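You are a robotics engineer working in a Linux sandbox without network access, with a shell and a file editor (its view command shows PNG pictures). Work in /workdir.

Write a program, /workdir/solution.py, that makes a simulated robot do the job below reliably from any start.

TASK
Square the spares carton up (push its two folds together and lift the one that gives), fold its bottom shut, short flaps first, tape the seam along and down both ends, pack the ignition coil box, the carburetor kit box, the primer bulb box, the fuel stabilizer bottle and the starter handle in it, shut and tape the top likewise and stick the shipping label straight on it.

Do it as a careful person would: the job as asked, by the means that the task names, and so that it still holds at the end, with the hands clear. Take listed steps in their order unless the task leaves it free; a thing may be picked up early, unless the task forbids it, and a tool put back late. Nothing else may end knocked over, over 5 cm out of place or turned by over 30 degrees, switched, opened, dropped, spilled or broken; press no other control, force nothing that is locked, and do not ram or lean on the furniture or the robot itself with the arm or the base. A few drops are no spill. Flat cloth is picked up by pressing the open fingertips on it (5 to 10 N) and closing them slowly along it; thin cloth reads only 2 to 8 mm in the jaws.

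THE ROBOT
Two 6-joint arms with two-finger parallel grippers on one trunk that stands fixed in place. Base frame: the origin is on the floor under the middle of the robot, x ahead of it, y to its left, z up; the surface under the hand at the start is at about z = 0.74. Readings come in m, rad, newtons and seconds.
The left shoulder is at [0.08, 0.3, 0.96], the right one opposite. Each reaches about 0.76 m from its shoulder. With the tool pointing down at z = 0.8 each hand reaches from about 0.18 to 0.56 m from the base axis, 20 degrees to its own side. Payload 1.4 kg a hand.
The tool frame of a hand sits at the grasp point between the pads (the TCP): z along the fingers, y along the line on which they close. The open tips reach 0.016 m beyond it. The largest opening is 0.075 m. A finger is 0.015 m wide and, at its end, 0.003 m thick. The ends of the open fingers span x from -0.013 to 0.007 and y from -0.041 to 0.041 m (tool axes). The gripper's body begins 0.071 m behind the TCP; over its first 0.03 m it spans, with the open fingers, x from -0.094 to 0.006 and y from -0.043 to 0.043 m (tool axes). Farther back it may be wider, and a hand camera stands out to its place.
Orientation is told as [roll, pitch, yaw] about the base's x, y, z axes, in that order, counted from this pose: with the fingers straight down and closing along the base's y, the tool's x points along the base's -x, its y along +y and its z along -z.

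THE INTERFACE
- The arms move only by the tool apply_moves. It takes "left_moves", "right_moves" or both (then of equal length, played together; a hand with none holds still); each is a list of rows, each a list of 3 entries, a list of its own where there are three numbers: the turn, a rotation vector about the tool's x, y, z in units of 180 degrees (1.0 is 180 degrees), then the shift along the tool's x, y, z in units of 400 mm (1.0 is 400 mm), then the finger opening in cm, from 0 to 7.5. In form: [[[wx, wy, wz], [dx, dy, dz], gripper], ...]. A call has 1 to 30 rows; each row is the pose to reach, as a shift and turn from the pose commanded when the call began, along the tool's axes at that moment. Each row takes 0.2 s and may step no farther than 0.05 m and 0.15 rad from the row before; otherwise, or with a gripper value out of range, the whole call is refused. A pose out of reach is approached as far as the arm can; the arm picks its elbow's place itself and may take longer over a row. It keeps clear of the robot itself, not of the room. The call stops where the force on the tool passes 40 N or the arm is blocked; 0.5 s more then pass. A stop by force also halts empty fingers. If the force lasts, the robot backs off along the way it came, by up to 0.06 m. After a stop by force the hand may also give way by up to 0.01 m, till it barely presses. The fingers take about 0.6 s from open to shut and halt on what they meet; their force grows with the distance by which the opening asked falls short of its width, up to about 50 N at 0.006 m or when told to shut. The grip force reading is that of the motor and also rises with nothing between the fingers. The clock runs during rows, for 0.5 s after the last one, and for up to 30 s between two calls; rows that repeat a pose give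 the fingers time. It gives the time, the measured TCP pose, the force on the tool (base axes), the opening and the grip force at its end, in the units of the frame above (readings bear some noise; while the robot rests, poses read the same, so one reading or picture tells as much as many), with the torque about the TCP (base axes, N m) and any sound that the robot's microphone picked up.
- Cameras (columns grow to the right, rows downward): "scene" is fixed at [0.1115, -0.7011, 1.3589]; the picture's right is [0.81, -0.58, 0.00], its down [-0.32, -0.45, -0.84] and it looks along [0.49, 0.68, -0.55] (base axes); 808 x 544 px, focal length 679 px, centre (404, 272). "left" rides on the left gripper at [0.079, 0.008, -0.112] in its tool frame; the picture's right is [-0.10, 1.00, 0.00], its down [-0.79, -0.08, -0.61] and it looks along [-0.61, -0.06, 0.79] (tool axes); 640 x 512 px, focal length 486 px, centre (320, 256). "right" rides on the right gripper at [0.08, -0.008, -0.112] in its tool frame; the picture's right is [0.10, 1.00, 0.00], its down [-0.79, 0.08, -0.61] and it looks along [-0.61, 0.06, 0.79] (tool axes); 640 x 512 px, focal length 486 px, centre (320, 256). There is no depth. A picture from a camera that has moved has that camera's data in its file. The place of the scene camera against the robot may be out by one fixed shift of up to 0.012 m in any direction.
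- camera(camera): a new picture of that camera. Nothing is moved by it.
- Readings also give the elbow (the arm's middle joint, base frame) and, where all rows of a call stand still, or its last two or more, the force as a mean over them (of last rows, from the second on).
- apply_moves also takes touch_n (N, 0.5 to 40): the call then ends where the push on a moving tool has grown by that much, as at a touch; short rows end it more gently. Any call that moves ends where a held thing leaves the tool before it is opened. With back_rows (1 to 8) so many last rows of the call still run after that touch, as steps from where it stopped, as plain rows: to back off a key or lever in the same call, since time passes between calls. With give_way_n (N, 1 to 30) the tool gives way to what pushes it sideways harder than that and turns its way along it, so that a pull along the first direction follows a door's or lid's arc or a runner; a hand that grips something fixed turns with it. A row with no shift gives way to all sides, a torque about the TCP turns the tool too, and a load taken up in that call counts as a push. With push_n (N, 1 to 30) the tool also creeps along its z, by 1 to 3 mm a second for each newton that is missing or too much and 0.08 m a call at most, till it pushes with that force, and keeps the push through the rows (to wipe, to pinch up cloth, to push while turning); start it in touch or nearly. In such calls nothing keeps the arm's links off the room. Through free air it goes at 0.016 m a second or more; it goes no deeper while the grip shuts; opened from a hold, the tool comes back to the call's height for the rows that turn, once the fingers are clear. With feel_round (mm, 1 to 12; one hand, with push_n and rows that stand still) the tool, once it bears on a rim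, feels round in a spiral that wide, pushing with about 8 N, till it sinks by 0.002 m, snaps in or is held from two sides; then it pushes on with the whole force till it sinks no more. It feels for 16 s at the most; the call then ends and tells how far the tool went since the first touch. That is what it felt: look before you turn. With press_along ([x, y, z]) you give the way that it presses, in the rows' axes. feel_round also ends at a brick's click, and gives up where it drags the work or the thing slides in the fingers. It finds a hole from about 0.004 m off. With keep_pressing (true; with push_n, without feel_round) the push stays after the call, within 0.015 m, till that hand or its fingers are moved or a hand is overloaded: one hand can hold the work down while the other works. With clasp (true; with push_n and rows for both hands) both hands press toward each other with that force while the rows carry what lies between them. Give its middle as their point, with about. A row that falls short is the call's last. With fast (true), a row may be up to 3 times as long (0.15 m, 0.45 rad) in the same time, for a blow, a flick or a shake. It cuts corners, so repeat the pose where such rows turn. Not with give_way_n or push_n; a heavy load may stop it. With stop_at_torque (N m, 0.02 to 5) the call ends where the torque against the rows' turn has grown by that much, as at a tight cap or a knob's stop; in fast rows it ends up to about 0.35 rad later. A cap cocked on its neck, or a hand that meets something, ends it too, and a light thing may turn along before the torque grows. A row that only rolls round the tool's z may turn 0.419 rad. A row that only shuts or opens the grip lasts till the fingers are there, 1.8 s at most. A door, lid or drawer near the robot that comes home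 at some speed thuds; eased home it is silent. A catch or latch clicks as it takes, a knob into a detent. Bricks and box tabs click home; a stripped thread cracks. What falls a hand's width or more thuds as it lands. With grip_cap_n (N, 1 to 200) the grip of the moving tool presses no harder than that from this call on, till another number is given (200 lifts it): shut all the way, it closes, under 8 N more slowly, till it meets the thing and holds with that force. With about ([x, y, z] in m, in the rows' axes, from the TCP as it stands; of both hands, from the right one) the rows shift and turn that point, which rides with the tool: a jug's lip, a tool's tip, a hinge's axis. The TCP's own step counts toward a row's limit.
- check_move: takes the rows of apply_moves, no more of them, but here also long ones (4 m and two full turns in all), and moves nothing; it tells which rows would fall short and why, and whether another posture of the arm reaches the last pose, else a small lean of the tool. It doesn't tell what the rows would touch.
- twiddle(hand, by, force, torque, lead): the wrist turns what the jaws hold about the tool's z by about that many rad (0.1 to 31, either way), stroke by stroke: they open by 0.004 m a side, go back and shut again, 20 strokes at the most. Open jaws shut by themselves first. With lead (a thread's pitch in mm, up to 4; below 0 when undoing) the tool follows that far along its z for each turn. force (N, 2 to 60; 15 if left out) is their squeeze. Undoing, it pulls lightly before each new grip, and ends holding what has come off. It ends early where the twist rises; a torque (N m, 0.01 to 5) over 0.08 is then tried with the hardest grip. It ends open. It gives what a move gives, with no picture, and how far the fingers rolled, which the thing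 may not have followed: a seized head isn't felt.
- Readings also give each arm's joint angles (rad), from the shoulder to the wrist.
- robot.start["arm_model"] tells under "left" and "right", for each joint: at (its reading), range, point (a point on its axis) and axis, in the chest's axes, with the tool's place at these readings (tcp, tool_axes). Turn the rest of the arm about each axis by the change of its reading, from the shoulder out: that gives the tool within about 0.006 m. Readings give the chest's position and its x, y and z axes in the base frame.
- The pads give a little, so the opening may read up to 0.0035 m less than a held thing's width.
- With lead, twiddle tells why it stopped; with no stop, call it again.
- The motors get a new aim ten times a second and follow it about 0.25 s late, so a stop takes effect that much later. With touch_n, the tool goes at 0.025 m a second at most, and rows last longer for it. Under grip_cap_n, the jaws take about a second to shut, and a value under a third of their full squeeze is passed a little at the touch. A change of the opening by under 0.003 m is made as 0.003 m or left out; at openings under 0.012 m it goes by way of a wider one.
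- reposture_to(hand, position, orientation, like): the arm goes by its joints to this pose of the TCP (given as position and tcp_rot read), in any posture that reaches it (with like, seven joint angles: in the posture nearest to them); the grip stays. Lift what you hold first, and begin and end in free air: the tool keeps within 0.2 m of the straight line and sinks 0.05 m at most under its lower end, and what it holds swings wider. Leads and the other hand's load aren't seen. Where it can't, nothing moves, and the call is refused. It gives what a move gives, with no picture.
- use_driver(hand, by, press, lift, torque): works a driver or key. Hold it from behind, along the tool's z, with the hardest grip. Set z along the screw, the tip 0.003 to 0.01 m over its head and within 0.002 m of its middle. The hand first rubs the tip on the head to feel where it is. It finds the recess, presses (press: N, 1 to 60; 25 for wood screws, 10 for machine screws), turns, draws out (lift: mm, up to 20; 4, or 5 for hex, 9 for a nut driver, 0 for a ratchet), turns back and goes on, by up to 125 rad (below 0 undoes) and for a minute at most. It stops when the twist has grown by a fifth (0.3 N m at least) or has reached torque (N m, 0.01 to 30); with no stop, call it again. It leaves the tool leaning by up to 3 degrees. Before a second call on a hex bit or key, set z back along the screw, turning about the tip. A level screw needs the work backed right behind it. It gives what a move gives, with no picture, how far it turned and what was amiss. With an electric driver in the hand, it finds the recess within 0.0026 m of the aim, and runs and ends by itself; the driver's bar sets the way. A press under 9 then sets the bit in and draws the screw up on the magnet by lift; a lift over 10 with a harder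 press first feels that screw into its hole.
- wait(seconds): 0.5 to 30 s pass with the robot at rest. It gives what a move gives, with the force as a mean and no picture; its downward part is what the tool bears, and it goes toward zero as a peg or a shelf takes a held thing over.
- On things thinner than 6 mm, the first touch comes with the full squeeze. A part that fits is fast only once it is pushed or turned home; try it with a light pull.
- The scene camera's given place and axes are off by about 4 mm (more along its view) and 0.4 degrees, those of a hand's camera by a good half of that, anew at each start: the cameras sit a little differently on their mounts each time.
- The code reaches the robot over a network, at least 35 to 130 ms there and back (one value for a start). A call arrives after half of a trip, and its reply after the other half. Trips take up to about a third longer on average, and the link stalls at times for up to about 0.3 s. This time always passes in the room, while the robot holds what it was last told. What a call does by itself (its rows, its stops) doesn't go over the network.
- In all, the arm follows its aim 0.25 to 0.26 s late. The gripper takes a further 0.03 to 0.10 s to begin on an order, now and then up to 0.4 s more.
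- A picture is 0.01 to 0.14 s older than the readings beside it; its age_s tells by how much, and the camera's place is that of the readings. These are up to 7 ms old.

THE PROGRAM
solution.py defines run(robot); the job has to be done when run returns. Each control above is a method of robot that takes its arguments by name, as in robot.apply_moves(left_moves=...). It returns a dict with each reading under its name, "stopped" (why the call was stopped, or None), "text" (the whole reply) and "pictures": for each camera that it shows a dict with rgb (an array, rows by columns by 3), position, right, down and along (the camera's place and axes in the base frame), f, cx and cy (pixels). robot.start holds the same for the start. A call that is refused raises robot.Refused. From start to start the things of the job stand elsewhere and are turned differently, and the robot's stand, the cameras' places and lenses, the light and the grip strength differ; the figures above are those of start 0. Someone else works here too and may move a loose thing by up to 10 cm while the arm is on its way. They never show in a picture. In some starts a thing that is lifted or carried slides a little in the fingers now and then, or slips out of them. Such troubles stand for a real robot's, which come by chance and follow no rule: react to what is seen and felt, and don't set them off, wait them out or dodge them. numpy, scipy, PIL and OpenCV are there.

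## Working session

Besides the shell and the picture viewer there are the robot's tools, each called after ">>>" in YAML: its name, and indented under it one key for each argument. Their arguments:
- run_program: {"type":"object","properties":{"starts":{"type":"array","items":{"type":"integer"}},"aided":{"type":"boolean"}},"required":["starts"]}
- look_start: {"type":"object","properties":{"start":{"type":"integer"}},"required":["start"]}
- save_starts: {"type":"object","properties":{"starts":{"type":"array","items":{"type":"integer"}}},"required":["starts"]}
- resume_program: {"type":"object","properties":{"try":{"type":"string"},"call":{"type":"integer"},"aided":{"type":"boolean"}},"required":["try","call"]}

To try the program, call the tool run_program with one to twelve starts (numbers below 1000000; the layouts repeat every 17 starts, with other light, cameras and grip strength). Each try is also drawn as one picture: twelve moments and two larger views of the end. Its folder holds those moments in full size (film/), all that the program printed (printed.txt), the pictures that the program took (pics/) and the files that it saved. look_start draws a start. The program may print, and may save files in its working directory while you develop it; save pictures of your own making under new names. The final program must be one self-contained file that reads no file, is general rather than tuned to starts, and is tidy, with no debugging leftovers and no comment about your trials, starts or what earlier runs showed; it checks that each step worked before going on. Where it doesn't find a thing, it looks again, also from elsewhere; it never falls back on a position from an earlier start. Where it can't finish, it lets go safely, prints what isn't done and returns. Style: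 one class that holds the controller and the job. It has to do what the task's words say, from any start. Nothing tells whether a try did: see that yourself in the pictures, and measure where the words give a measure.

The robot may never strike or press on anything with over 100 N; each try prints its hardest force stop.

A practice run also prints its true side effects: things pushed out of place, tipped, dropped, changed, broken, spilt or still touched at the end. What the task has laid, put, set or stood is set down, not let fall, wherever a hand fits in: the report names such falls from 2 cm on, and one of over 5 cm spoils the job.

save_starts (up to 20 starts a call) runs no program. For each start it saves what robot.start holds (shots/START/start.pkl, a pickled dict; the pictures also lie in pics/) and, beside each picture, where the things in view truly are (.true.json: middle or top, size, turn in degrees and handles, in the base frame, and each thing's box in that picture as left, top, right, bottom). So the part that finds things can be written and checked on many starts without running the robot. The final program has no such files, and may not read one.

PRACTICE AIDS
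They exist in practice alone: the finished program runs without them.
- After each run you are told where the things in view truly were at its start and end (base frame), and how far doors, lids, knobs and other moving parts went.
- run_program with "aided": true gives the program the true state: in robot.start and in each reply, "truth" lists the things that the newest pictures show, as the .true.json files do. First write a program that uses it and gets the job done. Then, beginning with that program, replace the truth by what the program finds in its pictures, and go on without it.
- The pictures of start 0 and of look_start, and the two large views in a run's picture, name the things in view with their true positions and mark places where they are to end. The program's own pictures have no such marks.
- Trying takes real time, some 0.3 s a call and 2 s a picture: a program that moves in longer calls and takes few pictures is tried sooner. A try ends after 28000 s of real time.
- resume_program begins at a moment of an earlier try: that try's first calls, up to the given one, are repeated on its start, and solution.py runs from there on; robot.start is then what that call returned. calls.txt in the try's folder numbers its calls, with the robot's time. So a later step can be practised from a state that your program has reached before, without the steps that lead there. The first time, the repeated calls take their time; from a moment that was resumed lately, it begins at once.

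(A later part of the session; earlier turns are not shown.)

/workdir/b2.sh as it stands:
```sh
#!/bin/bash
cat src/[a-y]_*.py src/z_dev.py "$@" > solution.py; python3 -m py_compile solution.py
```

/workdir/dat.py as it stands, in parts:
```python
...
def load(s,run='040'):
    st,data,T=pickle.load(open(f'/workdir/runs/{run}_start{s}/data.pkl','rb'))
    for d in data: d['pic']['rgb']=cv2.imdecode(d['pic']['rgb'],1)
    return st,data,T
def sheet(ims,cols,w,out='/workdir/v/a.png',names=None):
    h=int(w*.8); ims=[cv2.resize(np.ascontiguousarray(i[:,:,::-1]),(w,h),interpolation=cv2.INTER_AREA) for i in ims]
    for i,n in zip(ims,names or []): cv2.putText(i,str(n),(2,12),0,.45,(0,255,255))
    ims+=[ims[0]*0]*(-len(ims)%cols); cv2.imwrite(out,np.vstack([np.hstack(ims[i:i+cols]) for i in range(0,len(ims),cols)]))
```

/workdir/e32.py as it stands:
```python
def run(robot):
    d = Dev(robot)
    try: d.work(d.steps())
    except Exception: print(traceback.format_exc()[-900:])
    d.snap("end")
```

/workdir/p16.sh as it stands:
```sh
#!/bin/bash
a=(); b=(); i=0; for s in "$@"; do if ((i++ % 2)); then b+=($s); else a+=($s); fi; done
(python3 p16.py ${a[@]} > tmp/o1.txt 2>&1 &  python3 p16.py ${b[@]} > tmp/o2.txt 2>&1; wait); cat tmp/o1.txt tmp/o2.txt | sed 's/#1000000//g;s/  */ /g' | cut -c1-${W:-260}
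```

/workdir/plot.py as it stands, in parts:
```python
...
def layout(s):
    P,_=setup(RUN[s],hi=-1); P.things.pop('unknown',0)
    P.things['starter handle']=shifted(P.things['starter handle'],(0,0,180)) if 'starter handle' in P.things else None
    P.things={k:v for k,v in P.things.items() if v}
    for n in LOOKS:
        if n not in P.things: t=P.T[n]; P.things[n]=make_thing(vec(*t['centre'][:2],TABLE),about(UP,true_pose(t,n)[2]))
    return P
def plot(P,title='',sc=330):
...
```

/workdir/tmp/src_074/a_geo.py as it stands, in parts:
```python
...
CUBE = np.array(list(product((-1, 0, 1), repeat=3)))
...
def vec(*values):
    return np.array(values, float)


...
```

```bash
cd /workdir; W=600 timeout 575 ./p16.sh 15; cut -c1-170 tmp/fake15.txt | head -50; python3 - <<'EOF'
from plot import *
ims=[]
for s in (15,9,0):
    P=layout(s); P.place=vec(.39,0); im=plot(P,s,sc=400); 
    c,R,h=pickle.load(open(f'tmp/table{s}.pkl','rb')); sc=400; f=lambda p:(int(im.shape[1]/2-p[1]*sc),int(295-p[0]*sc))
    cv2.polylines(im,[cv2.convexHull(np.array([f(c+R@(k*h)) for k in CUBE]))],True,(0,128,0),1); ims.append(im)
sheet(ims,3,560)
EOF
```

```text
15 t 1953.3 cpu 106 Trouble: the work place couldn't be cleared at clear:1566 < arrange:1575 < square_up:1686 < attempt:2206 Trouble: the work place couldn't be cleared at clear:1566 < arrange:1575 < square_up:1686 < attempt:2206 Trouble: the work place couldn't be cleared
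   places [0.39  0.    0.863] [ 0.42  -0.02   0.863] 143.99999999999997
   drag plan carton [ 0.0671  0.1535 19.7334] [ 0.1342  0.307  39.4667] 2.1
   press carton None -inf
   drag plan carton [0.0671 0.1535 0.    ] [0.1342 0.307  0.    ] 2.1
   astray ['carburetor kit box', 'fuel stabilizer bottle', 'ignition coil box', 'primer bulb box', 'starter handle']
   move plan fuel st left 0.0 0.0 0.0 -0.009999999999999998 0.0 0.0 1.3
   move plan fuel st right 0.0 0.0 -10.0 -0.009999999999999998 0.0 0.0 1.27
   move plan fuel st right 0.0 180.0 -10.0 -0.009999999999999998 0.0 0.0 1.27
   grip fuel st 0.044 0
   astray ['carburetor kit box', 'ignition coil box', 'primer bulb box', 'starter handle']
   move plan starter left 180.0 0.0 -5.0 0.01 0.0 0.0 1.28
   move plan starter right 0.0 0.0 0.0 0.01 0.0 0.0 1.3
   move plan starter right 180.0 0.0 0.0 0.01 0.0 0.0 1.3
   grip starter 0.026 0
   astray ['carburetor kit box', 'ignition coil box', 'primer bulb box']
   move plan primer  left 180.0 0.0 20.0 0.0 0.0 0.0 1.23
   move plan primer  right 0.0 0.0 -30.0 0.0 0.0 0.0 1.2
   move plan primer  left 0.0 180.0 -40.0 0.0 0.0 0.0 1.17
   move plan primer  right 0.0 180.0 -40.0 0.0 0.0 0.0 1.06
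   grip primer  0.04 0.1
   astray ['carburetor kit box', 'ignition coil box', 'primer bulb box']
   move plan primer  left 0.0 0.0 0.0 0.0 0.0 0.0 1.3
   move plan primer  right 180.0 0.0 20.0 0.0 0.0 0.0 0.38
   move plan primer  left 0.0 180.0 0.0 0.0 0.0 0.0 1.3
   move plan primer  right 180.0 180.0 20.0 0.0 0.0 0.0 0.38
   grip primer  0.04 0.1
   astray ['carburetor kit box', 'ignition coil box', 'primer bulb box']
   move plan primer  left 0.0 0.0 0.0 0.0 0.0 0.0 1.3
   move plan primer  right 0.0 0.0 0.0 0.0 0.0 0.0 1.3
   move plan primer  left 0.0 180.0 0.0 0.0 0.0 0.0 1.3
   move plan primer  right 0.0 0.0 0.0 0.0 0.0 0.0 1.3
   grip primer  0.04 0.1
   astray ['carburetor kit box', 'ignition coil box', 'primer bulb box']
   move plan primer  left 0.0 0.0 0.0 0.0 0.0 0.0 1.3
   move plan primer  right 0.0 0.0 0.0 0.0 0.0 0.0 1.3
   move plan primer  left 0.0 180.0 0.0 0.0 0.0 0.0 1.3
   move plan primer  right 0.0 0.0 0.0 0.0 0.0 0.0 1.3
   grip primer  0.04 0.1
   astray ['carburetor kit box', 'ignition coil box', 'primer bulb box']
   move plan primer  left 0.0 0.0 0.0 0.0 0.0 0.0 1.3
   move plan primer  right 0.0 0.0 0.0 0.0 0.0 0.0 1.3
   move plan primer  left 0.0 180.0 0.0 0.0 0.0 0.0 1.3
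   move plan primer  right 0.0 0.0 0.0 0.0 0.0 0.0 1.3
   grip primer  0.04 0.1
   astray ['carburetor kit box', 'ignition coil box', 'primer bulb box']
   move plan primer  left 0.0 0.0 0.0 0.0 0.0 0.0 1.3
   move plan primer  right 0.0 0.0 0.0 0.0 0.0 0.0 1.3
   move plan primer  left 0.0 180.0 0.0 0.0 0.0 0.0 1.3
   move plan primer  right 0.0 0.0 0.0 0.0 0.0 0.0 1.3
   grip primer  0.04 0.1
```

View /workdir/v/a.png

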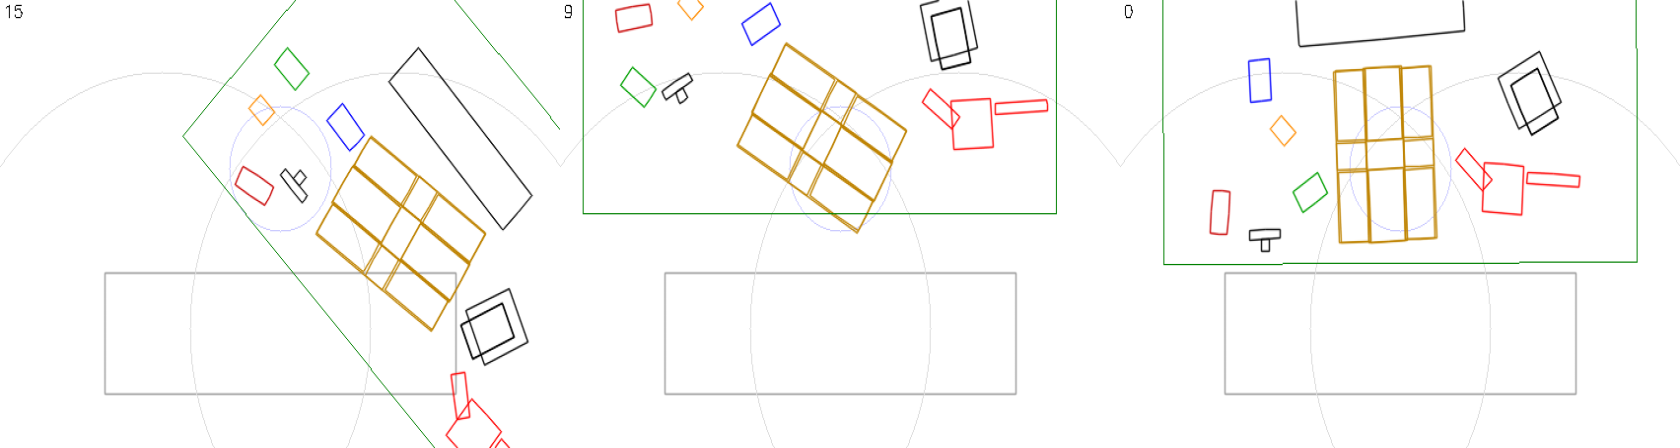

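```bash
cd /workdir; cat src/f_square.py; ls shots/15 shots/15/pics
```

```text
    # ------------------------------------------------------------ squaring the carton up

    @staticmethod
    def fold_pose(carton, h, skew, gap=0.0, rise=0.0, push=ZERO):
        """The pose in which a hand's shut tips bear with their leading corner on its fold of the lying carton."""
        along = level(heading(carton.axes[:, 0]))
        tip = walls(carton)[0][0] * vec(1, 1, 0) + (TABLE + rise) * UP
        tip = tip - SIDE[h] * (LENGTH / 2 + 0.003 + gap) * along
        if h == "right":
            tip = tip + WIDTH * (along * cos(skew) + UP * sin(skew)) + 0.0015 * UP
        lean = 66 if h == "right" else np.interp(skew, [45, 95], [60, 50])
        R = frame(SIDE[h] * along * cos(lean) - UP * sin(lean), np.cross(along, UP))
        return tip - R @ TIP, R, 0, push

    @staticmethod
    def top_pose(carton, skew, gap=0.0, force=0.0):
        """The pose in which the left hand's shut tips press on the upper wall of the lying carton."""
        along = level(heading(carton.axes[:, 0]))
        R = frame(along * cos(70) - UP * sin(70), np.cross(along, UP))
        return touching(walls(opened(carton, skew))[0][2] + (CARD / 2 + gap) * UP, UP, R), R, 0, -force * UP

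    def square_worth(self, carton):
        boxes, worths = self.obstacles("carton", *SPARES)[1:], []
        for h in HANDS:
            poses = [self.fold_pose(carton, h, *stage) for stage in ((0, 0.015), (0, 0.035, 0.05), (45,), (103,), (103, 0.03, 0.03))]
            p, R, _, _ = zip(*poses + [self.top_pose(carton, *stage) for stage in ((90, 0.03), (145,))] * (h == "left"))
            worths.append(self.ease(h, np.array(p), np.array(R), 0, boxes).min())
        return min(worths)

    def square(self, rise, force):
        """Pushes the folds together, lifts the right one, and bends the walls past square so that they stay."""
        carton, off = self.carton, {h: np.zeros(3) for h in HANDS}
        along = level(heading(carton.axes[:, 0]))
        across, skew = np.cross(UP, along), carton.skew if carton.skew > 8 else 2

        def at(h, *args, **options):
            p, *rest = self.fold_pose(carton, h, *args, **options)
            return p + off[h], *rest

        def miss(h, skew):
            p, R = at(h, skew)[:2]
            return self.point(h) - p - R @ TIP

        def lift(skews, speed):
            """Takes the right fold along its arc, and tells whether it has come along."""
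            ways = {"left": [], "right": []}
            for skew in skews:
                wall = along * cos(skew) + UP * sin(skew)
                push = np.interp(skew, [2, 12], [0, 2]) * np.cross(wall, across) - wall * np.interp(skew, [20, 70, 100], [force, 10, 14])
                ways["left"].append(at("left", skew, push=-along * (push @ along) - 4 * UP))
                ways["right"].append(at("right", skew, push=push))
            self.move(ways, speed=speed)
            spot = WIDTH * wall + miss("right", skew) - along * (miss("left", 0) @ along)
            off["right"] -= 0.3 * across * (spot @ across)
            print("   lift %d: r %.4f skew %.0f" % (skew, norm(spot), np.degrees(np.arctan2(spot[2], spot @ along))), self.felt("right").round(1), (1e3 * miss("left", 0)).round(1))  #D
            return abs(np.hypot(spot @ along, spot[2]) - WIDTH) < 0.011

        self.reach({h: [at(h, skew, 0.015, 0.03)] for h in HANDS})
        self.maybe = [opened(carton, angle) for angle in (2, 22, 45, 87)]
        self.move({h: [at(h, skew, 0.014, 0.004)] for h in HANDS}, speed=0.06)
        self.move({h: [at(h, skew, 0.014, -0.005 * (h == "right"), -4 * UP * (h == "left" or skew < 8))] for h in HANDS}, speed=0.03, hold=2)
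        if skew < 8:
            off["right"][2] = miss("right", 0)[2] + rise - WIDTH * sin(skew)
        self.move({"left": [at("left", 0, 0.004, push=along - 4 * UP)], "right": [at("right", skew, 0.008)]}, speed=0.03, hold=1)
        self.settle("right", within=0.001)
        self.move({"left": [at("left", 0, push=4 * along - 4 * UP)], "right": [at("right", skew, -0.014)]}, speed=0.02, hold=1)
        self.rep()  #D
        for h in HANDS:
            off[h] += along * (miss(h, skew) @ along)
        steps = [([skew], 0.02)] + [(np.arange(max(a, skew), b + 1, 5), speed) for a, b, speed in (
            (5, 10, 0.015), (15, 25, 0.03), (30, 45, 0.05), (50, 70, 0.06), (75, 100, 0.05)) if b > skew]
        if abs((off["right"] - off["left"]) @ along) < 0.016 and all(lift(*step) for step in steps):
            off["right"][2] = 0.002
            self.move({"right": [at("right", 103, push=-14 * UP)]}, speed=0.05, hold=1)
            self.trace("handover")  #D
            self.move({"left": [at("left", 100, 0.02, 0.018), at("left", 100, 0.045, 0.05)]})
            self.carton = opened(shifted(carton, off["right"] * vec(1, 1, 0)), 103.0)
            self.bend_over()
        else:
            self.move({h: [(None, None, None, ZERO), (self.aim(h)[0] - 0.03 * SIDE[h] * along + 0.02 * UP,)] for h in HANDS}, speed=0.05)

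    def bend_over(self):
        """The left hand takes the leaning walls over from the right one, and presses them on till they stay square."""
        carton = self.carton
        self.travel("left", *self.top_pose(carton, 103, 0.025)[:3])
        self.move({"left": [self.top_pose(carton, 103), self.top_pose(carton, 105, 0, 10)]}, speed=0.05)
        self.trace("alone")  #D
        forces = np.interp(range(110, 146, 5), [110, 130], [13, 6])
        self.move({"left": [self.top_pose(carton, skew, 0, force) for skew, force in zip(range(110, 146, 5), forces)],
                   "right": [(*self.pose("right"), 0, ZERO), self.fold_pose(carton, "right", 103, 0.015, 0.02)]}, speed=0.05)
        self.trace("over")  #D
        self.wait(2)
        self.move({"left": [self.top_pose(carton, skew, 0, 2) for skew in range(140, 94, -5)] + [self.top_pose(carton, 90, 0.03)]}, speed=0.05)
        self.carton = opened(carton, 87.0)

    def square_up(self):
        for rise, force in ((0.0065, 18), (0.0045, 19), (0.0075, 20), (0.002, 20)) * 2:
            if self.carton.skew > 75:
                return
            self.arrange()
            self.square(rise, force)
            self.see_carton()
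        raise RuntimeError("the carton doesn't open")
shots/15:
pics
start.pkl

shots/15/pics:
000_left.json
000_left.png
000_left.true.json
000_right.json
000_right.png
000_right.true.json
000_scene.json
000_scene.png
000_scene.true.json
```

```bash
cd /workdir; ./b2.sh e32.py; rm -rf tmp/src_075; cp -r src tmp/src_075
```

```text
(no output)
```

>>> run_program:
  starts: [17,18,19,21,23,25,26,27,28,29,30,31]
  aided: true

```text
start 17: the program ran to its end; ended at 1505 s after 913 calls; force stops 0; side effects: none; picture: runs/075_start17/film.png
truly, at the start (base frame, m): spares carton middle [0.35, 0.036, 0.742], turned 2.0 degrees; ignition coil box middle [0.581, 0.358, 0.758], turned 4.0 degrees; spares carton inside top [0.352, -0.007, 0.818], turned 2.0 degrees; carburetor kit box middle [0.345, 0.229, 0.752], turned 122.0 degrees; primer bulb box middle [0.476, 0.298, 0.756], turned -134.0 degrees; fuel stabilizer bottle middle [0.307, 0.458, 0.753], turned 176.0 degrees; starter handle middle [0.248, 0.343, 0.75], turned -90.0 degrees; shipping label middle [0.534, -0.339, 0.815], turned -63.0 degrees; spares carton left bottom flap middle [0.323, -0.048, 0.748], turned to 0.0 degrees (shut 90.0, open 0.0); spares carton left wall middle [0.32, 0.034, 0.748], turned to 2.0 degrees (shut 90.0, open 0.0); spares carton front bottom flap middle [0.353, -0.051, 0.742], turned to 0.0 degrees (shut 90.0, open 0.0); spares carton left top flap middle [0.317, 0.117, 0.748], turned to 0.0 degrees (shut 90.0, open 0.0); spares carton front top flap middle [0.347, 0.122, 0.742], turned to 0.0 degrees (shut 90.0, open 0.0); spares carton back bottom flap middle [0.503, -0.045, 0.751], turned to 0.0 degrees (shut 90.0, open 0.0); spares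 carton back wall middle [0.5, 0.041, 0.751], turned to 178.0 degrees (shut 90.0, open 0.0); red tape gun middle [0.359, -0.298, 0.769], turned 86.0 degrees
truly, at the end (base frame, m): spares carton middle [0.458, 0.008, 0.79], turned -101.0 degrees; shipping label middle [0.358, 0.027, 0.84], turned -13.0 degrees; red tape gun middle [0.361, -0.299, 0.769], turned 84.0 degrees; label feeder middle [0.557, -0.327, 0.777], turned -63.0 degrees; spares carton left wall middle [0.402, 0.125, 0.79], turned to 88.4 degrees (shut 90.0, open 0.0); spares carton left top flap middle [0.396, 0.087, 0.834], turned to 89.9 degrees (shut 90.0, open 0.0)
truly, parts that move: spares carton left bottom flap turns from 90 (shut) to 0 (open) degrees: 0 at the start, 0 to 157.3 on the way, 89.7 at the end; spares carton left wall turns from 90 (shut) to 0 (open) degrees: 2 at the start, 2 to 135 on the way, 88.4 at the end; spares carton front bottom flap turns from 90 (shut) to 0 (open) degrees: 0 at the start, 0 to 90.5 on the way, 90 at the end; spares carton left top flap turns from 90 (shut) to 0 (open) degrees: 0 at the start, -81.9 to 142 on the way, 89.9 at the end; spares carton front top flap turns from 90 (shut) to 0 (open) degrees: 0 at the start, -0.1 to 90.3 on the way, 90.2 at the end; spares carton back bottom flap turns from 90 (shut) to 0 (open) degrees: 0 at the start, 0 to 90.4 on the way, 90 at the end; spares carton back wall turns from 90 (shut) to 0 (open) degrees: 178 at the start, 45 to 178 on the way, 91.6 at the end; spares carton back top flap turns from 90 (shut) to 0 (open) degrees: 0 at the start, -1.3 to 90.3 on the way, 90.2 at the end

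start 18: the program ran to its end; ended at 1450 s after 885 calls; force stops 0; side effects: none; picture: runs/075_start18/film.png
truly, at the start (base frame, m): spares carton middle [0.492, 0.053, 0.742], turned -87.0 degrees; ignition coil box middle [0.668, 0.385, 0.758], turned 84.0 degrees; spares carton inside top [0.45, 0.051, 0.818], turned -87.0 degrees; carburetor kit box middle [0.417, 0.221, 0.752], turned -174.0 degrees; primer bulb box middle [0.468, 0.463, 0.756], turned -85.0 degrees; fuel stabilizer bottle middle [0.589, 0.227, 0.753], turned -103.0 degrees; starter handle middle [0.314, 0.172, 0.75], turned 57.0 degrees; shipping label middle [0.553, -0.462, 0.815], turned -62.0 degrees; spares carton back bottom flap middle [0.412, -0.101, 0.751], turned to 0.0 degrees (shut 90.0, open 0.0); spares carton front bottom flap middle [0.405, 0.049, 0.742], turned to 0.0 degrees (shut 90.0, open 0.0); spares carton right bottom flap middle [0.417, -0.131, 0.744], turned to -0.0 degrees (shut 90.0, open 0.0); spares carton left bottom flap middle [0.408, 0.079, 0.748], turned to 0.0 degrees (shut 90.0, open 0.0); spares carton back wall middle [0.498, -0.097, 0.751], turned to 178.0 degrees (shut 90.0, open 0.0); spares carton left wall middle [0.49, 0.083, 0.748], turned to 2.0 degrees (shut 90.0, open 0.0); red tape gun middle [0.353, -0.379, 0.769], turned 91.0 degrees; spares carton back top flap middle [0.585, -0.093, 0.751], turned to 0.0 degrees (shut 90.0, open 0.0)
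truly, at the end (base frame, m): spares carton middle [0.458, -0.019, 0.79], turned -104.0 degrees; shipping label middle [0.363, 0.01, 0.84], turned -15.0 degrees; red tape gun middle [0.354, -0.38, 0.769], turned 90.0 degrees; label feeder middle [0.576, -0.45, 0.777], turned -62.0 degrees; spares carton right wall middle [0.357, -0.107, 0.79], turned to 88.1 degrees (shut 90.0, open 0.0); spares carton right top flap middle [0.365, -0.07, 0.834], turned to 90.0 degrees (shut 90.0, open 0.0)
truly, parts that move: spares carton back bottom flap turns from 90 (shut) to 0 (open) degrees: 0 at the start, 0 to 90.4 on the way, 90 at the end; spares carton front bottom flap turns from 90 (shut) to 0 (open) degrees: 0 at the start, 0 to 90.4 on the way, 90 at the end; spares carton right bottom flap turns from 90 (shut) to 0 (open) degrees: -0 at the start, -0 to 152.3 on the way, 89.7 at the end; spares carton left bottom flap turns from 90 (shut) to 0 (open) degrees: 0 at the start, 0 to 154.5 on the way, 89.7 at the end; spares carton back wall turns from 90 (shut) to 0 (open) degrees: 178 at the start, 45 to 178 on the way, 91.9 at the end; spares carton left wall turns from 90 (shut) to 0 (open) degrees: 2 at the start, 2 to 135 on the way, 88.1 at the end; spares carton back top flap turns from 90 (shut) to 0 (open) degrees: 0 at the start, -0.9 to 90.3 on the way, 90.3 at the end; spares carton left top flap turns from 90 (shut) to 0 (open) degrees: 0 at the start, -82.4 to 142.1 on the way, 90 at the end

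start 19: the program ran to its end; ended at 1254 s after 781 calls; force stops 0; side effects: none; picture: runs/075_start19/film.png
truly, at the start (base frame, m): spares carton middle [0.368, 0.031, 0.742], turned -119.0 degrees; ignition coil box middle [0.365, 0.322, 0.758], turned -30.0 degrees; spares carton inside top [0.332, 0.051, 0.818], turned -119.0 degrees; carburetor kit box middle [0.228, 0.222, 0.752], turned -22.0 degrees; primer bulb box middle [0.412, 0.462, 0.756], turned -153.0 degrees; fuel stabilizer bottle middle [0.477, 0.223, 0.753], turned -10.0 degrees; starter handle middle [0.542, 0.325, 0.75], turned 123.0 degrees; shipping label middle [0.432, -0.372, 0.815], turned -101.0 degrees; spares carton back bottom flap middle [0.22, -0.057, 0.751], turned to 0.0 degrees (shut 90.0, open 0.0); spares carton back wall middle [0.295, -0.1, 0.751], turned to 178.0 degrees (shut 90.0, open 0.0); spares carton right bottom flap middle [0.208, -0.085, 0.744], turned to -0.0 degrees (shut 90.0, open 0.0); spares carton right wall middle [0.28, -0.126, 0.744], turned to 2.0 degrees (shut 90.0, open 0.0); spares carton front bottom flap middle [0.293, 0.073, 0.742], turned to 0.0 degrees (shut 90.0, open 0.0); spares carton back top flap middle [0.37, -0.142, 0.751], turned to 0.0 degrees (shut 90.0, open 0.0); spares carton left bottom flap middle [0.311, 0.097, 0.748], turned to 0.0 degrees (shut 90.0, open 0.0); spares carton left wall middle [0.383, 0.057, 0.748], turned to 2.0 degrees (shut 90.0, open 0.0)
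truly, at the end (base frame, m): spares carton middle [0.47, -0.012, 0.79], turned -100.0 degrees; shipping label middle [0.359, 0.017, 0.84], turned -11.0 degrees; red tape gun middle [0.307, -0.424, 0.769], turned 89.0 degrees; label feeder middle [0.457, -0.377, 0.777], turned -101.0 degrees; spares carton right wall middle [0.375, -0.104, 0.79], turned to 88.7 degrees (shut 90.0, open 0.0); spares carton right top flap middle [0.381, -0.067, 0.834], turned to 90.0 degrees (shut 90.0, open 0.0)
truly, parts that move: spares carton back bottom flap turns from 90 (shut) to 0 (open) degrees: 0 at the start, 0 to 90.5 on the way, 90 at the end; spares carton back wall turns from 90 (shut) to 0 (open) degrees: 178 at the start, 45 to 178 on the way, 91.3 at the end; spares carton right bottom flap turns from 90 (shut) to 0 (open) degrees: -0 at the start, -0 to 156 on the way, 89.7 at the end; spares carton right wall turns from 90 (shut) to 0 (open) degrees: 2 at the start, 2 to 135 on the way, 88.7 at the end; spares carton front bottom flap turns from 90 (shut) to 0 (open) degrees: 0 at the start, 0 to 90.4 on the way, 90.2 at the end; spares carton back top flap turns from 90 (shut) to 0 (open) degrees: 0 at the start, -1.3 to 90.3 on the way, 90.3 at the end; spares carton left bottom flap turns from 90 (shut) to 0 (open) degrees: 0 at the start, 0 to 148.4 on the way, 89.7 at the end; spares carton left wall turns from 90 (shut) to 0 (open) degrees: 2 at the start, 2 to 135 on the way, 88.7 at the end

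start 21: the program ran to its end; ended at 1312 s after 825 calls; force stops 0; side effects: none; picture: runs/075_start21/film.png
truly, at the start (base frame, m): spares carton middle [0.442, -0.015, 0.742], turned -71.0 degrees; ignition coil box middle [0.67, 0.242, 0.758], turned 135.0 degrees; spares carton inside top [0.403, -0.028, 0.818], turned -71.0 degrees; carburetor kit box middle [0.671, 0.404, 0.752], turned -152.0 degrees; primer bulb box middle [0.454, 0.275, 0.756], turned -168.0 degrees; fuel stabilizer bottle middle [0.295, 0.397, 0.753], turned -147.0 degrees; starter handle middle [0.269, 0.21, 0.75], turned 7.0 degrees; shipping label middle [0.495, -0.359, 0.815], turned -100.0 degrees; spares carton front bottom flap middle [0.361, -0.043, 0.742], turned to 0.0 degrees (shut 90.0, open 0.0); spares carton left bottom flap middle [0.355, -0.013, 0.748], turned to 0.0 degrees (shut 90.0, open 0.0); spares carton back bottom flap middle [0.409, -0.184, 0.751], turned to 0.0 degrees (shut 90.0, open 0.0); spares carton right bottom flap middle [0.423, -0.212, 0.744], turned to -0.0 degrees (shut 90.0, open 0.0); spares carton left wall middle [0.433, 0.014, 0.748], turned to 2.0 degrees (shut 90.0, open 0.0); spares carton back wall middle [0.491, -0.156, 0.751], turned to 178.0 degrees (shut 90.0, open 0.0); spares carton left top flap middle [0.511, 0.041, 0.748], turned to 0.0 degrees (shut 90.0, open 0.0); spares carton front top flap middle [0.524, 0.013, 0.742], turned to 0.0 degrees (shut 90.0, open 0.0)
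truly, at the end (base frame, m): spares carton middle [0.306, 0.015, 0.79], turned -96.0 degrees; spares carton inside top [0.382, 0.008, 0.832], turned -96.0 degrees; shipping label middle [0.349, 0.005, 0.84], turned -5.0 degrees; red tape gun middle [0.283, -0.395, 0.769], turned 90.0 degrees; label feeder middle [0.519, -0.364, 0.777], turned -100.0 degrees; spares carton right wall middle [0.372, -0.101, 0.79], turned to 88.0 degrees (shut 90.0, open 0.0); spares carton left wall middle [0.393, 0.112, 0.79], turned to 88.0 degrees (shut 90.0, open 0.0)
truly, parts that move: spares carton front bottom flap turns from 90 (shut) to 0 (open) degrees: 0 at the start, -1.7 to 90.3 on the way, 90.3 at the end; spares carton left bottom flap turns from 90 (shut) to 0 (open) degrees: 0 at the start, -83.1 to 142.1 on the way, 90 at the end; spares carton back bottom flap turns from 90 (shut) to 0 (open) degrees: 0 at the start, 0 to 90.3 on the way, 90.2 at the end; spares carton right bottom flap turns from 90 (shut) to 0 (open) degrees: -0 at the start, -78.7 to 144.7 on the way, 90 at the end; spares carton left wall turns from 90 (shut) to 0 (open) degrees: 2 at the start, 2 to 135 on the way, 88 at the end; spares carton back wall turns from 90 (shut) to 0 (open) degrees: 178 at the start, 45 to 178 on the way, 92 at the end; spares carton left top flap turns from 90 (shut) to 0 (open) degrees: 0 at the start, 0 to 156.2 on the way, 89.7 at the end; spares carton front top flap turns from 90 (shut) to 0 (open) degrees: 0 at the start, -3 to 90.4 on the way, 90 at the end

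start 23: the program ran to its end; ended at 1379 s after 829 calls; force stops 0; side effects: none; picture: runs/075_start23/film.png
truly, at the start (base frame, m): ignition coil box middle [0.446, 0.341, 0.758], turned -116.0 degrees; spares carton inside top [0.281, 0.025, 0.818], turned -25.0 degrees; carburetor kit box middle [0.558, 0.472, 0.752], turned 178.0 degrees; primer bulb box middle [0.427, 0.484, 0.756], turned -119.0 degrees; fuel stabilizer bottle middle [0.583, 0.268, 0.753], turned -17.0 degrees; starter handle middle [0.315, 0.428, 0.75], turned 33.0 degrees; shipping label middle [0.441, -0.318, 0.815], turned -112.0 degrees; spares carton left bottom flap middle [0.237, 0.001, 0.748], turned to 0.0 degrees (shut 90.0, open 0.0); spares carton front bottom flap middle [0.263, -0.015, 0.742], turned to 0.0 degrees (shut 90.0, open 0.0); spares carton left wall middle [0.271, 0.076, 0.748], turned to 2.0 degrees (shut 90.0, open 0.0); spares carton left top flap middle [0.306, 0.151, 0.748], turned to 0.0 degrees (shut 90.0, open 0.0); spares carton back bottom flap middle [0.399, -0.078, 0.751], turned to 0.0 degrees (shut 90.0, open 0.0); spares carton front top flap middle [0.335, 0.142, 0.742], turned to 0.0 degrees (shut 90.0, open 0.0); spares carton back wall middle [0.435, 0.0, 0.751], turned to 178.0 degrees (shut 90.0, open 0.0); spares carton right bottom flap middle [0.428, -0.087, 0.744], turned to -0.0 degrees (shut 90.0, open 0.0); spares carton back top flap middle [0.471, 0.079, 0.751], turned to 0.0 degrees (shut 90.0, open 0.0)
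truly, at the end (base frame, m): spares carton middle [0.455, -0.038, 0.79], turned -116.0 degrees; shipping label middle [0.36, 0.002, 0.84], turned -26.0 degrees; red tape gun middle [0.285, -0.417, 0.769], turned 88.0 degrees; label feeder middle [0.465, -0.327, 0.777], turned -112.0 degrees; spares carton right wall middle [0.339, -0.102, 0.79], turned to 89.0 degrees (shut 90.0, open 0.0)
truly, parts that move: spares carton left bottom flap turns from 90 (shut) to 0 (open) degrees: 0 at the start, 0 to 152.7 on the way, 89.7 at the end; spares carton front bottom flap turns from 90 (shut) to 0 (open) degrees: 0 at the start, 0 to 90.4 on the way, 90.1 at the end; spares carton left wall turns from 90 (shut) to 0 (open) degrees: 2 at the start, 2 to 135 on the way, 89 at the end; spares carton left top flap turns from 90 (shut) to 0 (open) degrees: 0 at the start, -80.5 to 142 on the way, 89.9 at the end; spares carton back bottom flap turns from 90 (shut) to 0 (open) degrees: 0 at the start, 0 to 90.4 on the way, 90 at the end; spares carton front top flap turns from 90 (shut) to 0 (open) degrees: 0 at the start, -0.3 to 90.3 on the way, 90.2 at the end; spares carton back wall turns from 90 (shut) to 0 (open) degrees: 178 at the start, 45 to 178 on the way, 91 at the end; spares carton right bottom flap turns from 90 (shut) to 0 (open) degrees: -0 at the start, -0.1 to 152.6 on the way, 89.7 at the end

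start 25: the program ran to its end; ended at 1296 s after 766 calls; force stops 1, the hardest at 43 N; side effects: spares grip on the floor; spares grip was dropped, not set down; picture: runs/075_start25/film.png
truly, at the start (base frame, m): ignition coil box middle [0.662, 0.144, 0.758], turned 93.0 degrees; spares carton inside top [0.43, -0.033, 0.818], turned -111.0 degrees; carburetor kit box middle [0.543, 0.235, 0.752], turned 86.0 degrees; primer bulb box middle [0.407, 0.41, 0.756], turned -54.0 degrees; fuel stabilizer bottle middle [0.487, 0.134, 0.753], turned 164.0 degrees; starter handle middle [0.415, 0.257, 0.75], turned -47.0 degrees; shipping label middle [0.525, -0.432, 0.815], turned -67.0 degrees; red tape gun middle [0.386, -0.465, 0.769], turned 88.0 degrees; label feeder middle [0.549, -0.422, 0.777], turned -67.0 degrees; spares carton right bottom flap middle [0.328, -0.187, 0.744], turned to -0.0 degrees (shut 90.0, open 0.0); spares carton right wall middle [0.405, -0.216, 0.744], turned to 2.0 degrees (shut 90.0, open 0.0); spares carton back wall middle [0.416, -0.188, 0.751], turned to 178.0 degrees (shut 90.0, open 0.0); spares carton back bottom flap middle [0.335, -0.157, 0.751], turned to 0.0 degrees (shut 90.0, open 0.0); spares carton back top flap middle [0.496, -0.219, 0.751], turned to 0.0 degrees (shut 90.0, open 0.0)
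truly, at the end (base frame, m): spares carton middle [0.478, -0.003, 0.79], turned -91.0 degrees; shipping label middle [0.525, -0.432, 0.815], turned -67.0 degrees; red tape gun middle [0.386, -0.469, 0.769], turned 87.0 degrees; spares carton left top flap middle [0.402, 0.13, 0.86], turned to -47.2 degrees (shut 90.0, open 0.0); spares carton right top flap middle [0.401, -0.139, 0.861], turned to -44.9 degrees (shut 90.0, open 0.0); label feeder middle [0.549, -0.422, 0.777], turned -67.0 degrees; spares carton left wall middle [0.402, 0.102, 0.79], turned to 88.0 degrees (shut 90.0, open 0.0); spares carton right wall middle [0.4, -0.112, 0.79], turned to 88.0 degrees (shut 90.0, open 0.0)
truly, parts that move: spares carton right bottom flap turns from 90 (shut) to 0 (open) degrees: -0 at the start, -0 to 152.1 on the way, 89.9 at the end; spares carton right wall turns from 90 (shut) to 0 (open) degrees: 2 at the start, 2 to 135 on the way, 88 at the end; spares carton back wall turns from 90 (shut) to 0 (open) degrees: 178 at the start, 45 to 178 on the way, 92 at the end; spares carton back bottom flap turns from 90 (shut) to 0 (open) degrees: 0 at the start, 0 to 90.4 on the way, 90.3 at the end; spares carton back top flap turns from 90 (shut) to 0 (open) degrees: 0 at the start, -1.4 to 2.1 on the way, 0.7 at the end; spares carton left bottom flap turns from 90 (shut) to 0 (open) degrees: 0 at the start, 0 to 150.5 on the way, 89.9 at the end; spares carton front bottom flap turns from 90 (shut) to 0 (open) degrees: 0 at the start, 0 to 90.4 on the way, 90.2 at the end; spares carton left wall turns from 90 (shut) to 0 (open) degrees: 2 at the start, 2 to 135 on the way, 88 at the end

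start 26: the program ran to its end; ended at 1364 s after 842 calls; force stops 0; side effects: none; picture: runs/075_start26/film.png
truly, at the start (base frame, m): spares carton middle [0.494, 0.106, 0.742], turned -120.0 degrees; ignition coil box middle [0.692, 0.197, 0.758], turned -58.0 degrees; spares carton inside top [0.457, 0.127, 0.818], turned -120.0 degrees; carburetor kit box middle [0.557, 0.508, 0.752], turned 56.0 degrees; primer bulb box middle [0.731, 0.374, 0.756], turned -136.0 degrees; fuel stabilizer bottle middle [0.702, 0.518, 0.753], turned 102.0 degrees; starter handle middle [0.551, 0.4, 0.75], turned -60.0 degrees; shipping label middle [0.657, -0.282, 0.815], turned -77.0 degrees; spares carton right bottom flap middle [0.332, -0.009, 0.744], turned to -0.0 degrees (shut 90.0, open 0.0); spares carton back bottom flap middle [0.344, 0.019, 0.751], turned to 0.0 degrees (shut 90.0, open 0.0); spares carton right wall middle [0.403, -0.05, 0.744], turned to 2.0 degrees (shut 90.0, open 0.0); spares carton back wall middle [0.418, -0.024, 0.751], turned to 178.0 degrees (shut 90.0, open 0.0); spares carton right top flap middle [0.474, -0.091, 0.744], turned to -0.0 degrees (shut 90.0, open 0.0); spares carton back top flap middle [0.493, -0.067, 0.751], turned to 0.0 degrees (shut 90.0, open 0.0); spares carton left bottom flap middle [0.437, 0.173, 0.748], turned to 0.0 degrees (shut 90.0, open 0.0); spares carton front bottom flap middle [0.419, 0.149, 0.742], turned to 0.0 degrees (shut 90.0, open 0.0)
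truly, at the end (base frame, m): spares carton middle [0.458, -0.014, 0.79], turned -100.0 degrees; shipping label middle [0.358, 0.003, 0.84], turned -12.0 degrees; red tape gun middle [0.502, -0.382, 0.769], turned 90.0 degrees; spares carton right wall middle [0.364, -0.108, 0.79], turned to 88.2 degrees (shut 90.0, open 0.0); spares carton right top flap middle [0.369, -0.07, 0.834], turned to 90.0 degrees (shut 90.0, open 0.0)
truly, parts that move: spares carton right bottom flap turns from 90 (shut) to 0 (open) degrees: -0 at the start, -0 to 154 on the way, 89.7 at the end; spares carton back bottom flap turns from 90 (shut) to 0 (open) degrees: 0 at the start, 0 to 90.4 on the way, 90.1 at the end; spares carton right wall turns from 90 (shut) to 0 (open) degrees: 2 at the start, 2 to 134.3 on the way, 88.2 at the end; spares carton back wall turns from 90 (shut) to 0 (open) degrees: 178 at the start, 45.7 to 178 on the way, 91.8 at the end; spares carton right top flap turns from 90 (shut) to 0 (open) degrees: -0 at the start, -81.1 to 144.9 on the way, 90 at the end; spares carton back top flap turns from 90 (shut) to 0 (open) degrees: 0 at the start, 0 to 90.3 on the way, 90.3 at the end; spares carton left bottom flap turns from 90 (shut) to 0 (open) degrees: 0 at the start, 0 to 158.5 on the way, 89.7 at the end; spares carton front bottom flap turns from 90 (shut) to 0 (open) degrees: 0 at the start, 0 to 90.5 on the way, 90.2 at the end

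start 27: the program ran to its end; ended at 1384 s after 881 calls; force stops 0; side effects: none; picture: runs/075_start27/film.png
truly, at the start (base frame, m): spares carton inside top [0.283, 0.01, 0.818], turned -77.0 degrees; carburetor kit box middle [0.61, 0.449, 0.752], turned 174.0 degrees; primer bulb box middle [0.407, 0.209, 0.756], turned -81.0 degrees; fuel stabilizer bottle middle [0.523, 0.159, 0.753], turned -35.0 degrees; starter handle middle [0.384, 0.299, 0.75], turned -179.0 degrees; shipping label middle [0.56, -0.419, 0.815], turned -53.0 degrees; spares carton back wall middle [0.357, -0.127, 0.751], turned to 178.0 degrees (shut 90.0, open 0.0); spares carton back bottom flap middle [0.273, -0.146, 0.751], turned to 0.0 degrees (shut 90.0, open 0.0); spares carton right wall middle [0.364, -0.156, 0.744], turned to 2.0 degrees (shut 90.0, open 0.0); spares carton right bottom flap middle [0.283, -0.174, 0.744], turned to -0.0 degrees (shut 90.0, open 0.0); spares carton back top flap middle [0.441, -0.107, 0.751], turned to 0.0 degrees (shut 90.0, open 0.0); spares carton front bottom flap middle [0.24, 0.0, 0.742], turned to 0.0 degrees (shut 90.0, open 0.0); spares carton left wall middle [0.317, 0.049, 0.748], turned to 2.0 degrees (shut 90.0, open 0.0); spares carton right top flap middle [0.444, -0.138, 0.744], turned to -0.0 degrees (shut 90.0, open 0.0); spares carton left bottom flap middle [0.237, 0.031, 0.748], turned to 0.0 degrees (shut 90.0, open 0.0); spares carton front top flap middle [0.408, 0.039, 0.742], turned to 0.0 degrees (shut 90.0, open 0.0)
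truly, at the end (base frame, m): spares carton middle [0.473, -0.011, 0.79], turned -101.0 degrees; shipping label middle [0.372, 0.006, 0.84], turned -12.0 degrees; red tape gun middle [0.352, -0.417, 0.769], turned 89.0 degrees; label feeder middle [0.581, -0.403, 0.777], turned -53.0 degrees; spares carton right wall middle [0.377, -0.103, 0.79], turned to 88.8 degrees (shut 90.0, open 0.0)
truly, parts that move: spares carton back wall turns from 90 (shut) to 0 (open) degrees: 178 at the start, 45 to 178 on the way, 91.2 at the end; spares carton back bottom flap turns from 90 (shut) to 0 (open) degrees: 0 at the start, 0 to 90.3 on the way, 90.1 at the end; spares carton right wall turns from 90 (shut) to 0 (open) degrees: 2 at the start, 2 to 135 on the way, 88.8 at the end; spares carton right bottom flap turns from 90 (shut) to 0 (open) degrees: -0 at the start, -0 to 147.8 on the way, 89.7 at the end; spares carton back top flap turns from 90 (shut) to 0 (open) degrees: 0 at the start, 0 to 90.3 on the way, 90.3 at the end; spares carton front bottom flap turns from 90 (shut) to 0 (open) degrees: 0 at the start, 0 to 90.3 on the way, 90.1 at the end; spares carton left wall turns from 90 (shut) to 0 (open) degrees: 2 at the start, 2 to 135 on the way, 88.8 at the end; spares carton right top flap turns from 90 (shut) to 0 (open) degrees: -0 at the start, -78.5 to 142.6 on the way, 90 at the end

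start 28: the program ran to its end; ended at 1732 s after 1137 calls; force stops 0; side effects: none; picture: runs/075_start28/film.png
truly, at the start (base frame, m): spares carton middle [0.357, -0.042, 0.742], turned -72.0 degrees; ignition coil box middle [0.556, 0.406, 0.758], turned -121.0 degrees; spares carton inside top [0.317, -0.055, 0.818], turned -72.0 degrees; carburetor kit box middle [0.365, 0.366, 0.752], turned -43.0 degrees; primer bulb box middle [0.461, 0.346, 0.756], turned -63.0 degrees; fuel stabilizer bottle middle [0.518, 0.221, 0.753], turned 12.0 degrees; starter handle middle [0.29, 0.228, 0.75], turned 21.0 degrees; shipping label middle [0.597, -0.464, 0.815], turned -95.0 degrees; spares carton left bottom flap middle [0.269, -0.039, 0.748], turned to 0.0 degrees (shut 90.0, open 0.0); spares carton front bottom flap middle [0.275, -0.069, 0.742], turned to 0.0 degrees (shut 90.0, open 0.0); spares carton left wall middle [0.348, -0.014, 0.748], turned to 2.0 degrees (shut 90.0, open 0.0); spares carton back bottom flap middle [0.321, -0.211, 0.751], turned to 0.0 degrees (shut 90.0, open 0.0); spares carton back wall middle [0.403, -0.185, 0.751], turned to 178.0 degrees (shut 90.0, open 0.0); spares carton left top flap middle [0.426, 0.012, 0.748], turned to 0.0 degrees (shut 90.0, open 0.0); spares carton front top flap middle [0.439, -0.016, 0.742], turned to 0.0 degrees (shut 90.0, open 0.0); spares carton back top flap middle [0.485, -0.159, 0.751], turned to 0.0 degrees (shut 90.0, open 0.0)
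truly, at the end (base frame, m): spares carton middle [0.478, -0.004, 0.79], turned -92.0 degrees; shipping label middle [0.597, -0.464, 0.815], turned -95.0 degrees; red tape gun middle [0.419, -0.423, 0.769], turned 82.0 degrees; spares carton right wall middle [0.397, -0.108, 0.79], turned to 90.3 degrees (shut 90.0, open 0.0)
truly, parts that move: spares carton left bottom flap turns from 90 (shut) to 0 (open) degrees: 0 at the start, 0 to 151.6 on the way, 89.7 at the end; spares carton front bottom flap turns from 90 (shut) to 0 (open) degrees: 0 at the start, 0 to 90.5 on the way, 90 at the end; spares carton left wall turns from 90 (shut) to 0 (open) degrees: 2 at the start, 2 to 134.3 on the way, 90.3 at the end; spares carton back bottom flap turns from 90 (shut) to 0 (open) degrees: 0 at the start, 0 to 90.5 on the way, 90 at the end; spares carton back wall turns from 90 (shut) to 0 (open) degrees: 178 at the start, 45.7 to 178 on the way, 89.7 at the end; spares carton left top flap turns from 90 (shut) to 0 (open) degrees: 0 at the start, -82.3 to 142.2 on the way, 86.3 at the end; spares carton front top flap turns from 90 (shut) to 0 (open) degrees: 0 at the start, -0.2 to 15.8 on the way, 4.3 at the end; spares carton back top flap turns from 90 (shut) to 0 (open) degrees: 0 at the start, -1 to 19.9 on the way, 8.1 at the end

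start 29: the program ran to its end; ended at 1375 s after 840 calls; force stops 0; side effects: none; picture: runs/075_start29/film.png
truly, at the start (base frame, m): spares carton middle [0.388, 0.091, 0.742], turned -84.0 degrees; ignition coil box middle [0.239, 0.435, 0.758], turned -26.0 degrees; spares carton inside top [0.346, 0.087, 0.818], turned -84.0 degrees; carburetor kit box middle [0.579, 0.285, 0.752], turned -11.0 degrees; primer bulb box middle [0.475, 0.264, 0.756], turned 150.0 degrees; fuel stabilizer bottle middle [0.408, 0.419, 0.753], turned 40.0 degrees; starter handle middle [0.287, 0.279, 0.75], turned -57.0 degrees; shipping label middle [0.423, -0.383, 0.815], turned -61.0 degrees; red tape gun middle [0.248, -0.333, 0.769], turned 94.0 degrees; label feeder middle [0.445, -0.371, 0.777], turned -61.0 degrees; spares carton right bottom flap middle [0.326, -0.097, 0.744], turned to -0.0 degrees (shut 90.0, open 0.0); spares carton left bottom flap middle [0.303, 0.112, 0.748], turned to 0.0 degrees (shut 90.0, open 0.0); spares carton left wall middle [0.384, 0.121, 0.748], turned to 2.0 degrees (shut 90.0, open 0.0); spares carton back bottom flap middle [0.319, -0.067, 0.751], turned to 0.0 degrees (shut 90.0, open 0.0); spares carton right wall middle [0.408, -0.088, 0.744], turned to 2.0 degrees (shut 90.0, open 0.0); spares carton left top flap middle [0.466, 0.131, 0.748], turned to 0.0 degrees (shut 90.0, open 0.0)
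truly, at the end (base frame, m): spares carton middle [0.468, -0.007, 0.79], turned -100.0 degrees; shipping label middle [0.362, 0.01, 0.84], turned -8.0 degrees; red tape gun middle [0.253, -0.341, 0.769], turned 92.0 degrees; label feeder middle [0.445, -0.371, 0.777], turned -61.0 degrees; spares carton right wall middle [0.374, -0.102, 0.79], turned to 88.3 degrees (shut 90.0, open 0.0)
truly, parts that move: spares carton right bottom flap turns from 90 (shut) to 0 (open) degrees: -0 at the start, -0 to 153.6 on the way, 89.7 at the end; spares carton left bottom flap turns from 90 (shut) to 0 (open) degrees: 0 at the start, 0 to 149.1 on the way, 89.7 at the end; spares carton left wall turns from 90 (shut) to 0 (open) degrees: 2 at the start, 2 to 135 on the way, 88.3 at the end; spares carton back bottom flap turns from 90 (shut) to 0 (open) degrees: 0 at the start, -0.5 to 90.4 on the way, 90 at the end; spares carton right wall turns from 90 (shut) to 0 (open) degrees: 2 at the start, 2 to 135 on the way, 88.3 at the end; spares carton left top flap turns from 90 (shut) to 0 (open) degrees: 0 at the start, -79.2 to 142.1 on the way, 90 at the end; spares carton back wall turns from 90 (shut) to 0 (open) degrees: 178 at the start, 45 to 178 on the way, 91.7 at the end; spares carton right top flap turns from 90 (shut) to 0 (open) degrees: -0 at the start, -81.2 to 144.8 on the way, 90 at the end

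start 30: the program ran to its end; ended at 1391 s after 832 calls; force stops 0; side effects: none; picture: runs/075_start30/film.png
truly, at the start (base frame, m): spares carton middle [0.284, 0.11, 0.742], turned -81.0 degrees; ignition coil box middle [0.455, 0.232, 0.758], turned -61.0 degrees; spares carton inside top [0.242, 0.104, 0.818], turned -81.0 degrees; carburetor kit box middle [0.508, 0.401, 0.752], turned -146.0 degrees; primer bulb box middle [0.655, 0.314, 0.756], turned 81.0 degrees; fuel stabilizer bottle middle [0.545, -0.009, 0.753], turned -105.0 degrees; starter handle middle [0.375, 0.38, 0.75], turned -84.0 degrees; shipping label middle [0.466, -0.295, 0.815], turned -100.0 degrees; red tape gun middle [0.288, -0.43, 0.769], turned 88.0 degrees; label feeder middle [0.491, -0.3, 0.777], turned -100.0 degrees; spares carton left top flap middle [0.36, 0.154, 0.748], turned to 0.0 degrees (shut 90.0, open 0.0); spares carton left wall middle [0.279, 0.14, 0.748], turned to 2.0 degrees (shut 90.0, open 0.0); spares carton front top flap middle [0.369, 0.125, 0.742], turned to 0.0 degrees (shut 90.0, open 0.0); spares carton left bottom flap middle [0.198, 0.127, 0.748], turned to 0.0 degrees (shut 90.0, open 0.0); spares carton front bottom flap middle [0.199, 0.096, 0.742], turned to 0.0 degrees (shut 90.0, open 0.0); spares carton back top flap middle [0.394, -0.023, 0.751], turned to 0.0 degrees (shut 90.0, open 0.0)
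truly, at the end (base frame, m): spares carton middle [0.454, -0.042, 0.79], turned -118.0 degrees; shipping label middle [0.366, 0.006, 0.84], turned -28.0 degrees; red tape gun middle [0.29, -0.439, 0.769], turned 85.0 degrees; label feeder middle [0.491, -0.3, 0.777], turned -100.0 degrees; spares carton right wall middle [0.337, -0.099, 0.79], turned to 90.6 degrees (shut 90.0, open 0.0)
truly, parts that move: spares carton left top flap turns from 90 (shut) to 0 (open) degrees: 0 at the start, -82.6 to 142 on the way, 90 at the end; spares carton left wall turns from 90 (shut) to 0 (open) degrees: 2 at the start, 2 to 135 on the way, 90.6 at the end; spares carton front top flap turns from 90 (shut) to 0 (open) degrees: 0 at the start, 0 to 90.3 on the way, 90.2 at the end; spares carton left bottom flap turns from 90 (shut) to 0 (open) degrees: 0 at the start, 0 to 157.2 on the way, 89.7 at the end; spares carton front bottom flap turns from 90 (shut) to 0 (open) degrees: 0 at the start, 0 to 90.5 on the way, 90.2 at the end; spares carton back top flap turns from 90 (shut) to 0 (open) degrees: 0 at the start, -0.7 to 90.3 on the way, 90.3 at the end; spares carton back bottom flap turns from 90 (shut) to 0 (open) degrees: 0 at the start, 0 to 90.6 on the way, 90 at the end; spares carton back wall turns from 90 (shut) to 0 (open) degrees: 178 at the start, 45 to 178 on the way, 89.4 at the end

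start 31: the program ran to its end; ended at 1158 s after 716 calls; force stops 0; side effects: none; picture: runs/075_start31/film.png
truly, at the start (base frame, m): spares carton middle [0.348, 0.061, 0.742], turned -63.0 degrees; ignition coil box middle [0.609, 0.107, 0.758], turned 85.0 degrees; spares carton inside top [0.31, 0.042, 0.818], turned -63.0 degrees; carburetor kit box middle [0.344, 0.293, 0.752], turned 163.0 degrees; primer bulb box middle [0.666, 0.382, 0.756], turned 68.0 degrees; fuel stabilizer bottle middle [0.376, 0.403, 0.753], turned 108.0 degrees; starter handle middle [0.453, 0.293, 0.75], turned 99.0 degrees; shipping label middle [0.657, -0.356, 0.815], turned -82.0 degrees; spares carton back bottom flap middle [0.338, -0.112, 0.751], turned to 0.0 degrees (shut 90.0, open 0.0); spares carton front bottom flap middle [0.271, 0.022, 0.742], turned to 0.0 degrees (shut 90.0, open 0.0); spares carton left bottom flap middle [0.261, 0.051, 0.748], turned to 0.0 degrees (shut 90.0, open 0.0); spares carton back wall middle [0.415, -0.073, 0.751], turned to 178.0 degrees (shut 90.0, open 0.0); spares carton left top flap middle [0.408, 0.125, 0.748], turned to 0.0 degrees (shut 90.0, open 0.0); spares carton left wall middle [0.334, 0.088, 0.748], turned to 2.0 degrees (shut 90.0, open 0.0); spares carton front top flap middle [0.425, 0.1, 0.742], turned to 0.0 degrees (shut 90.0, open 0.0); spares carton back top flap middle [0.492, -0.034, 0.751], turned to 0.0 degrees (shut 90.0, open 0.0)
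truly, at the end (base frame, m): ignition coil box middle [0.376, -0.007, 0.765], turned 89.0 degrees; spares carton inside top [0.406, -0.003, 0.748], turned -92.0 degrees; primer bulb box middle [0.488, 0.473, 0.76], turned 72.0 degrees; fuel stabilizer bottle middle [0.439, 0.035, 0.76], turned 88.0 degrees; starter handle middle [0.518, 0.379, 0.75], turned 100.0 degrees; shipping label middle [0.657, -0.356, 0.815], turned -82.0 degrees; red tape gun middle [0.379, -0.412, 0.769], turned 88.0 degrees; spares carton right top flap middle [0.403, -0.139, 0.862], turned to -43.7 degrees (shut 90.0, open 0.0); spares carton left top flap middle [0.409, 0.127, 0.862], turned to -44.0 degrees (shut 90.0, open 0.0)
truly, parts that move: spares carton back bottom flap turns from 90 (shut) to 0 (open) degrees: 0 at the start, 0 to 90.4 on the way, 90.3 at the end; spares carton front bottom flap turns from 90 (shut) to 0 (open) degrees: 0 at the start, 0 to 90.4 on the way, 90.3 at the end; spares carton left bottom flap turns from 90 (shut) to 0 (open) degrees: 0 at the start, 0 to 153.8 on the way, 90 at the end; spares carton back wall turns from 90 (shut) to 0 (open) degrees: 178 at the start, 45.6 to 178 on the way, 92.5 at the end; spares carton left top flap turns from 90 (shut) to 0 (open) degrees: 0 at the start, -78.6 to 0 on the way, -44 at the end; spares carton left wall turns from 90 (shut) to 0 (open) degrees: 2 at the start, 2 to 134.4 on the way, 87.5 at the end; spares carton front top flap turns from 90 (shut) to 0 (open) degrees: 0 at the start, 0 to 1.8 on the way, -0 at the end; spares carton back top flap turns from 90 (shut) to 0 (open) degrees: 0 at the start, -0.5 to 1.3 on the way, 0.8 at the end
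```

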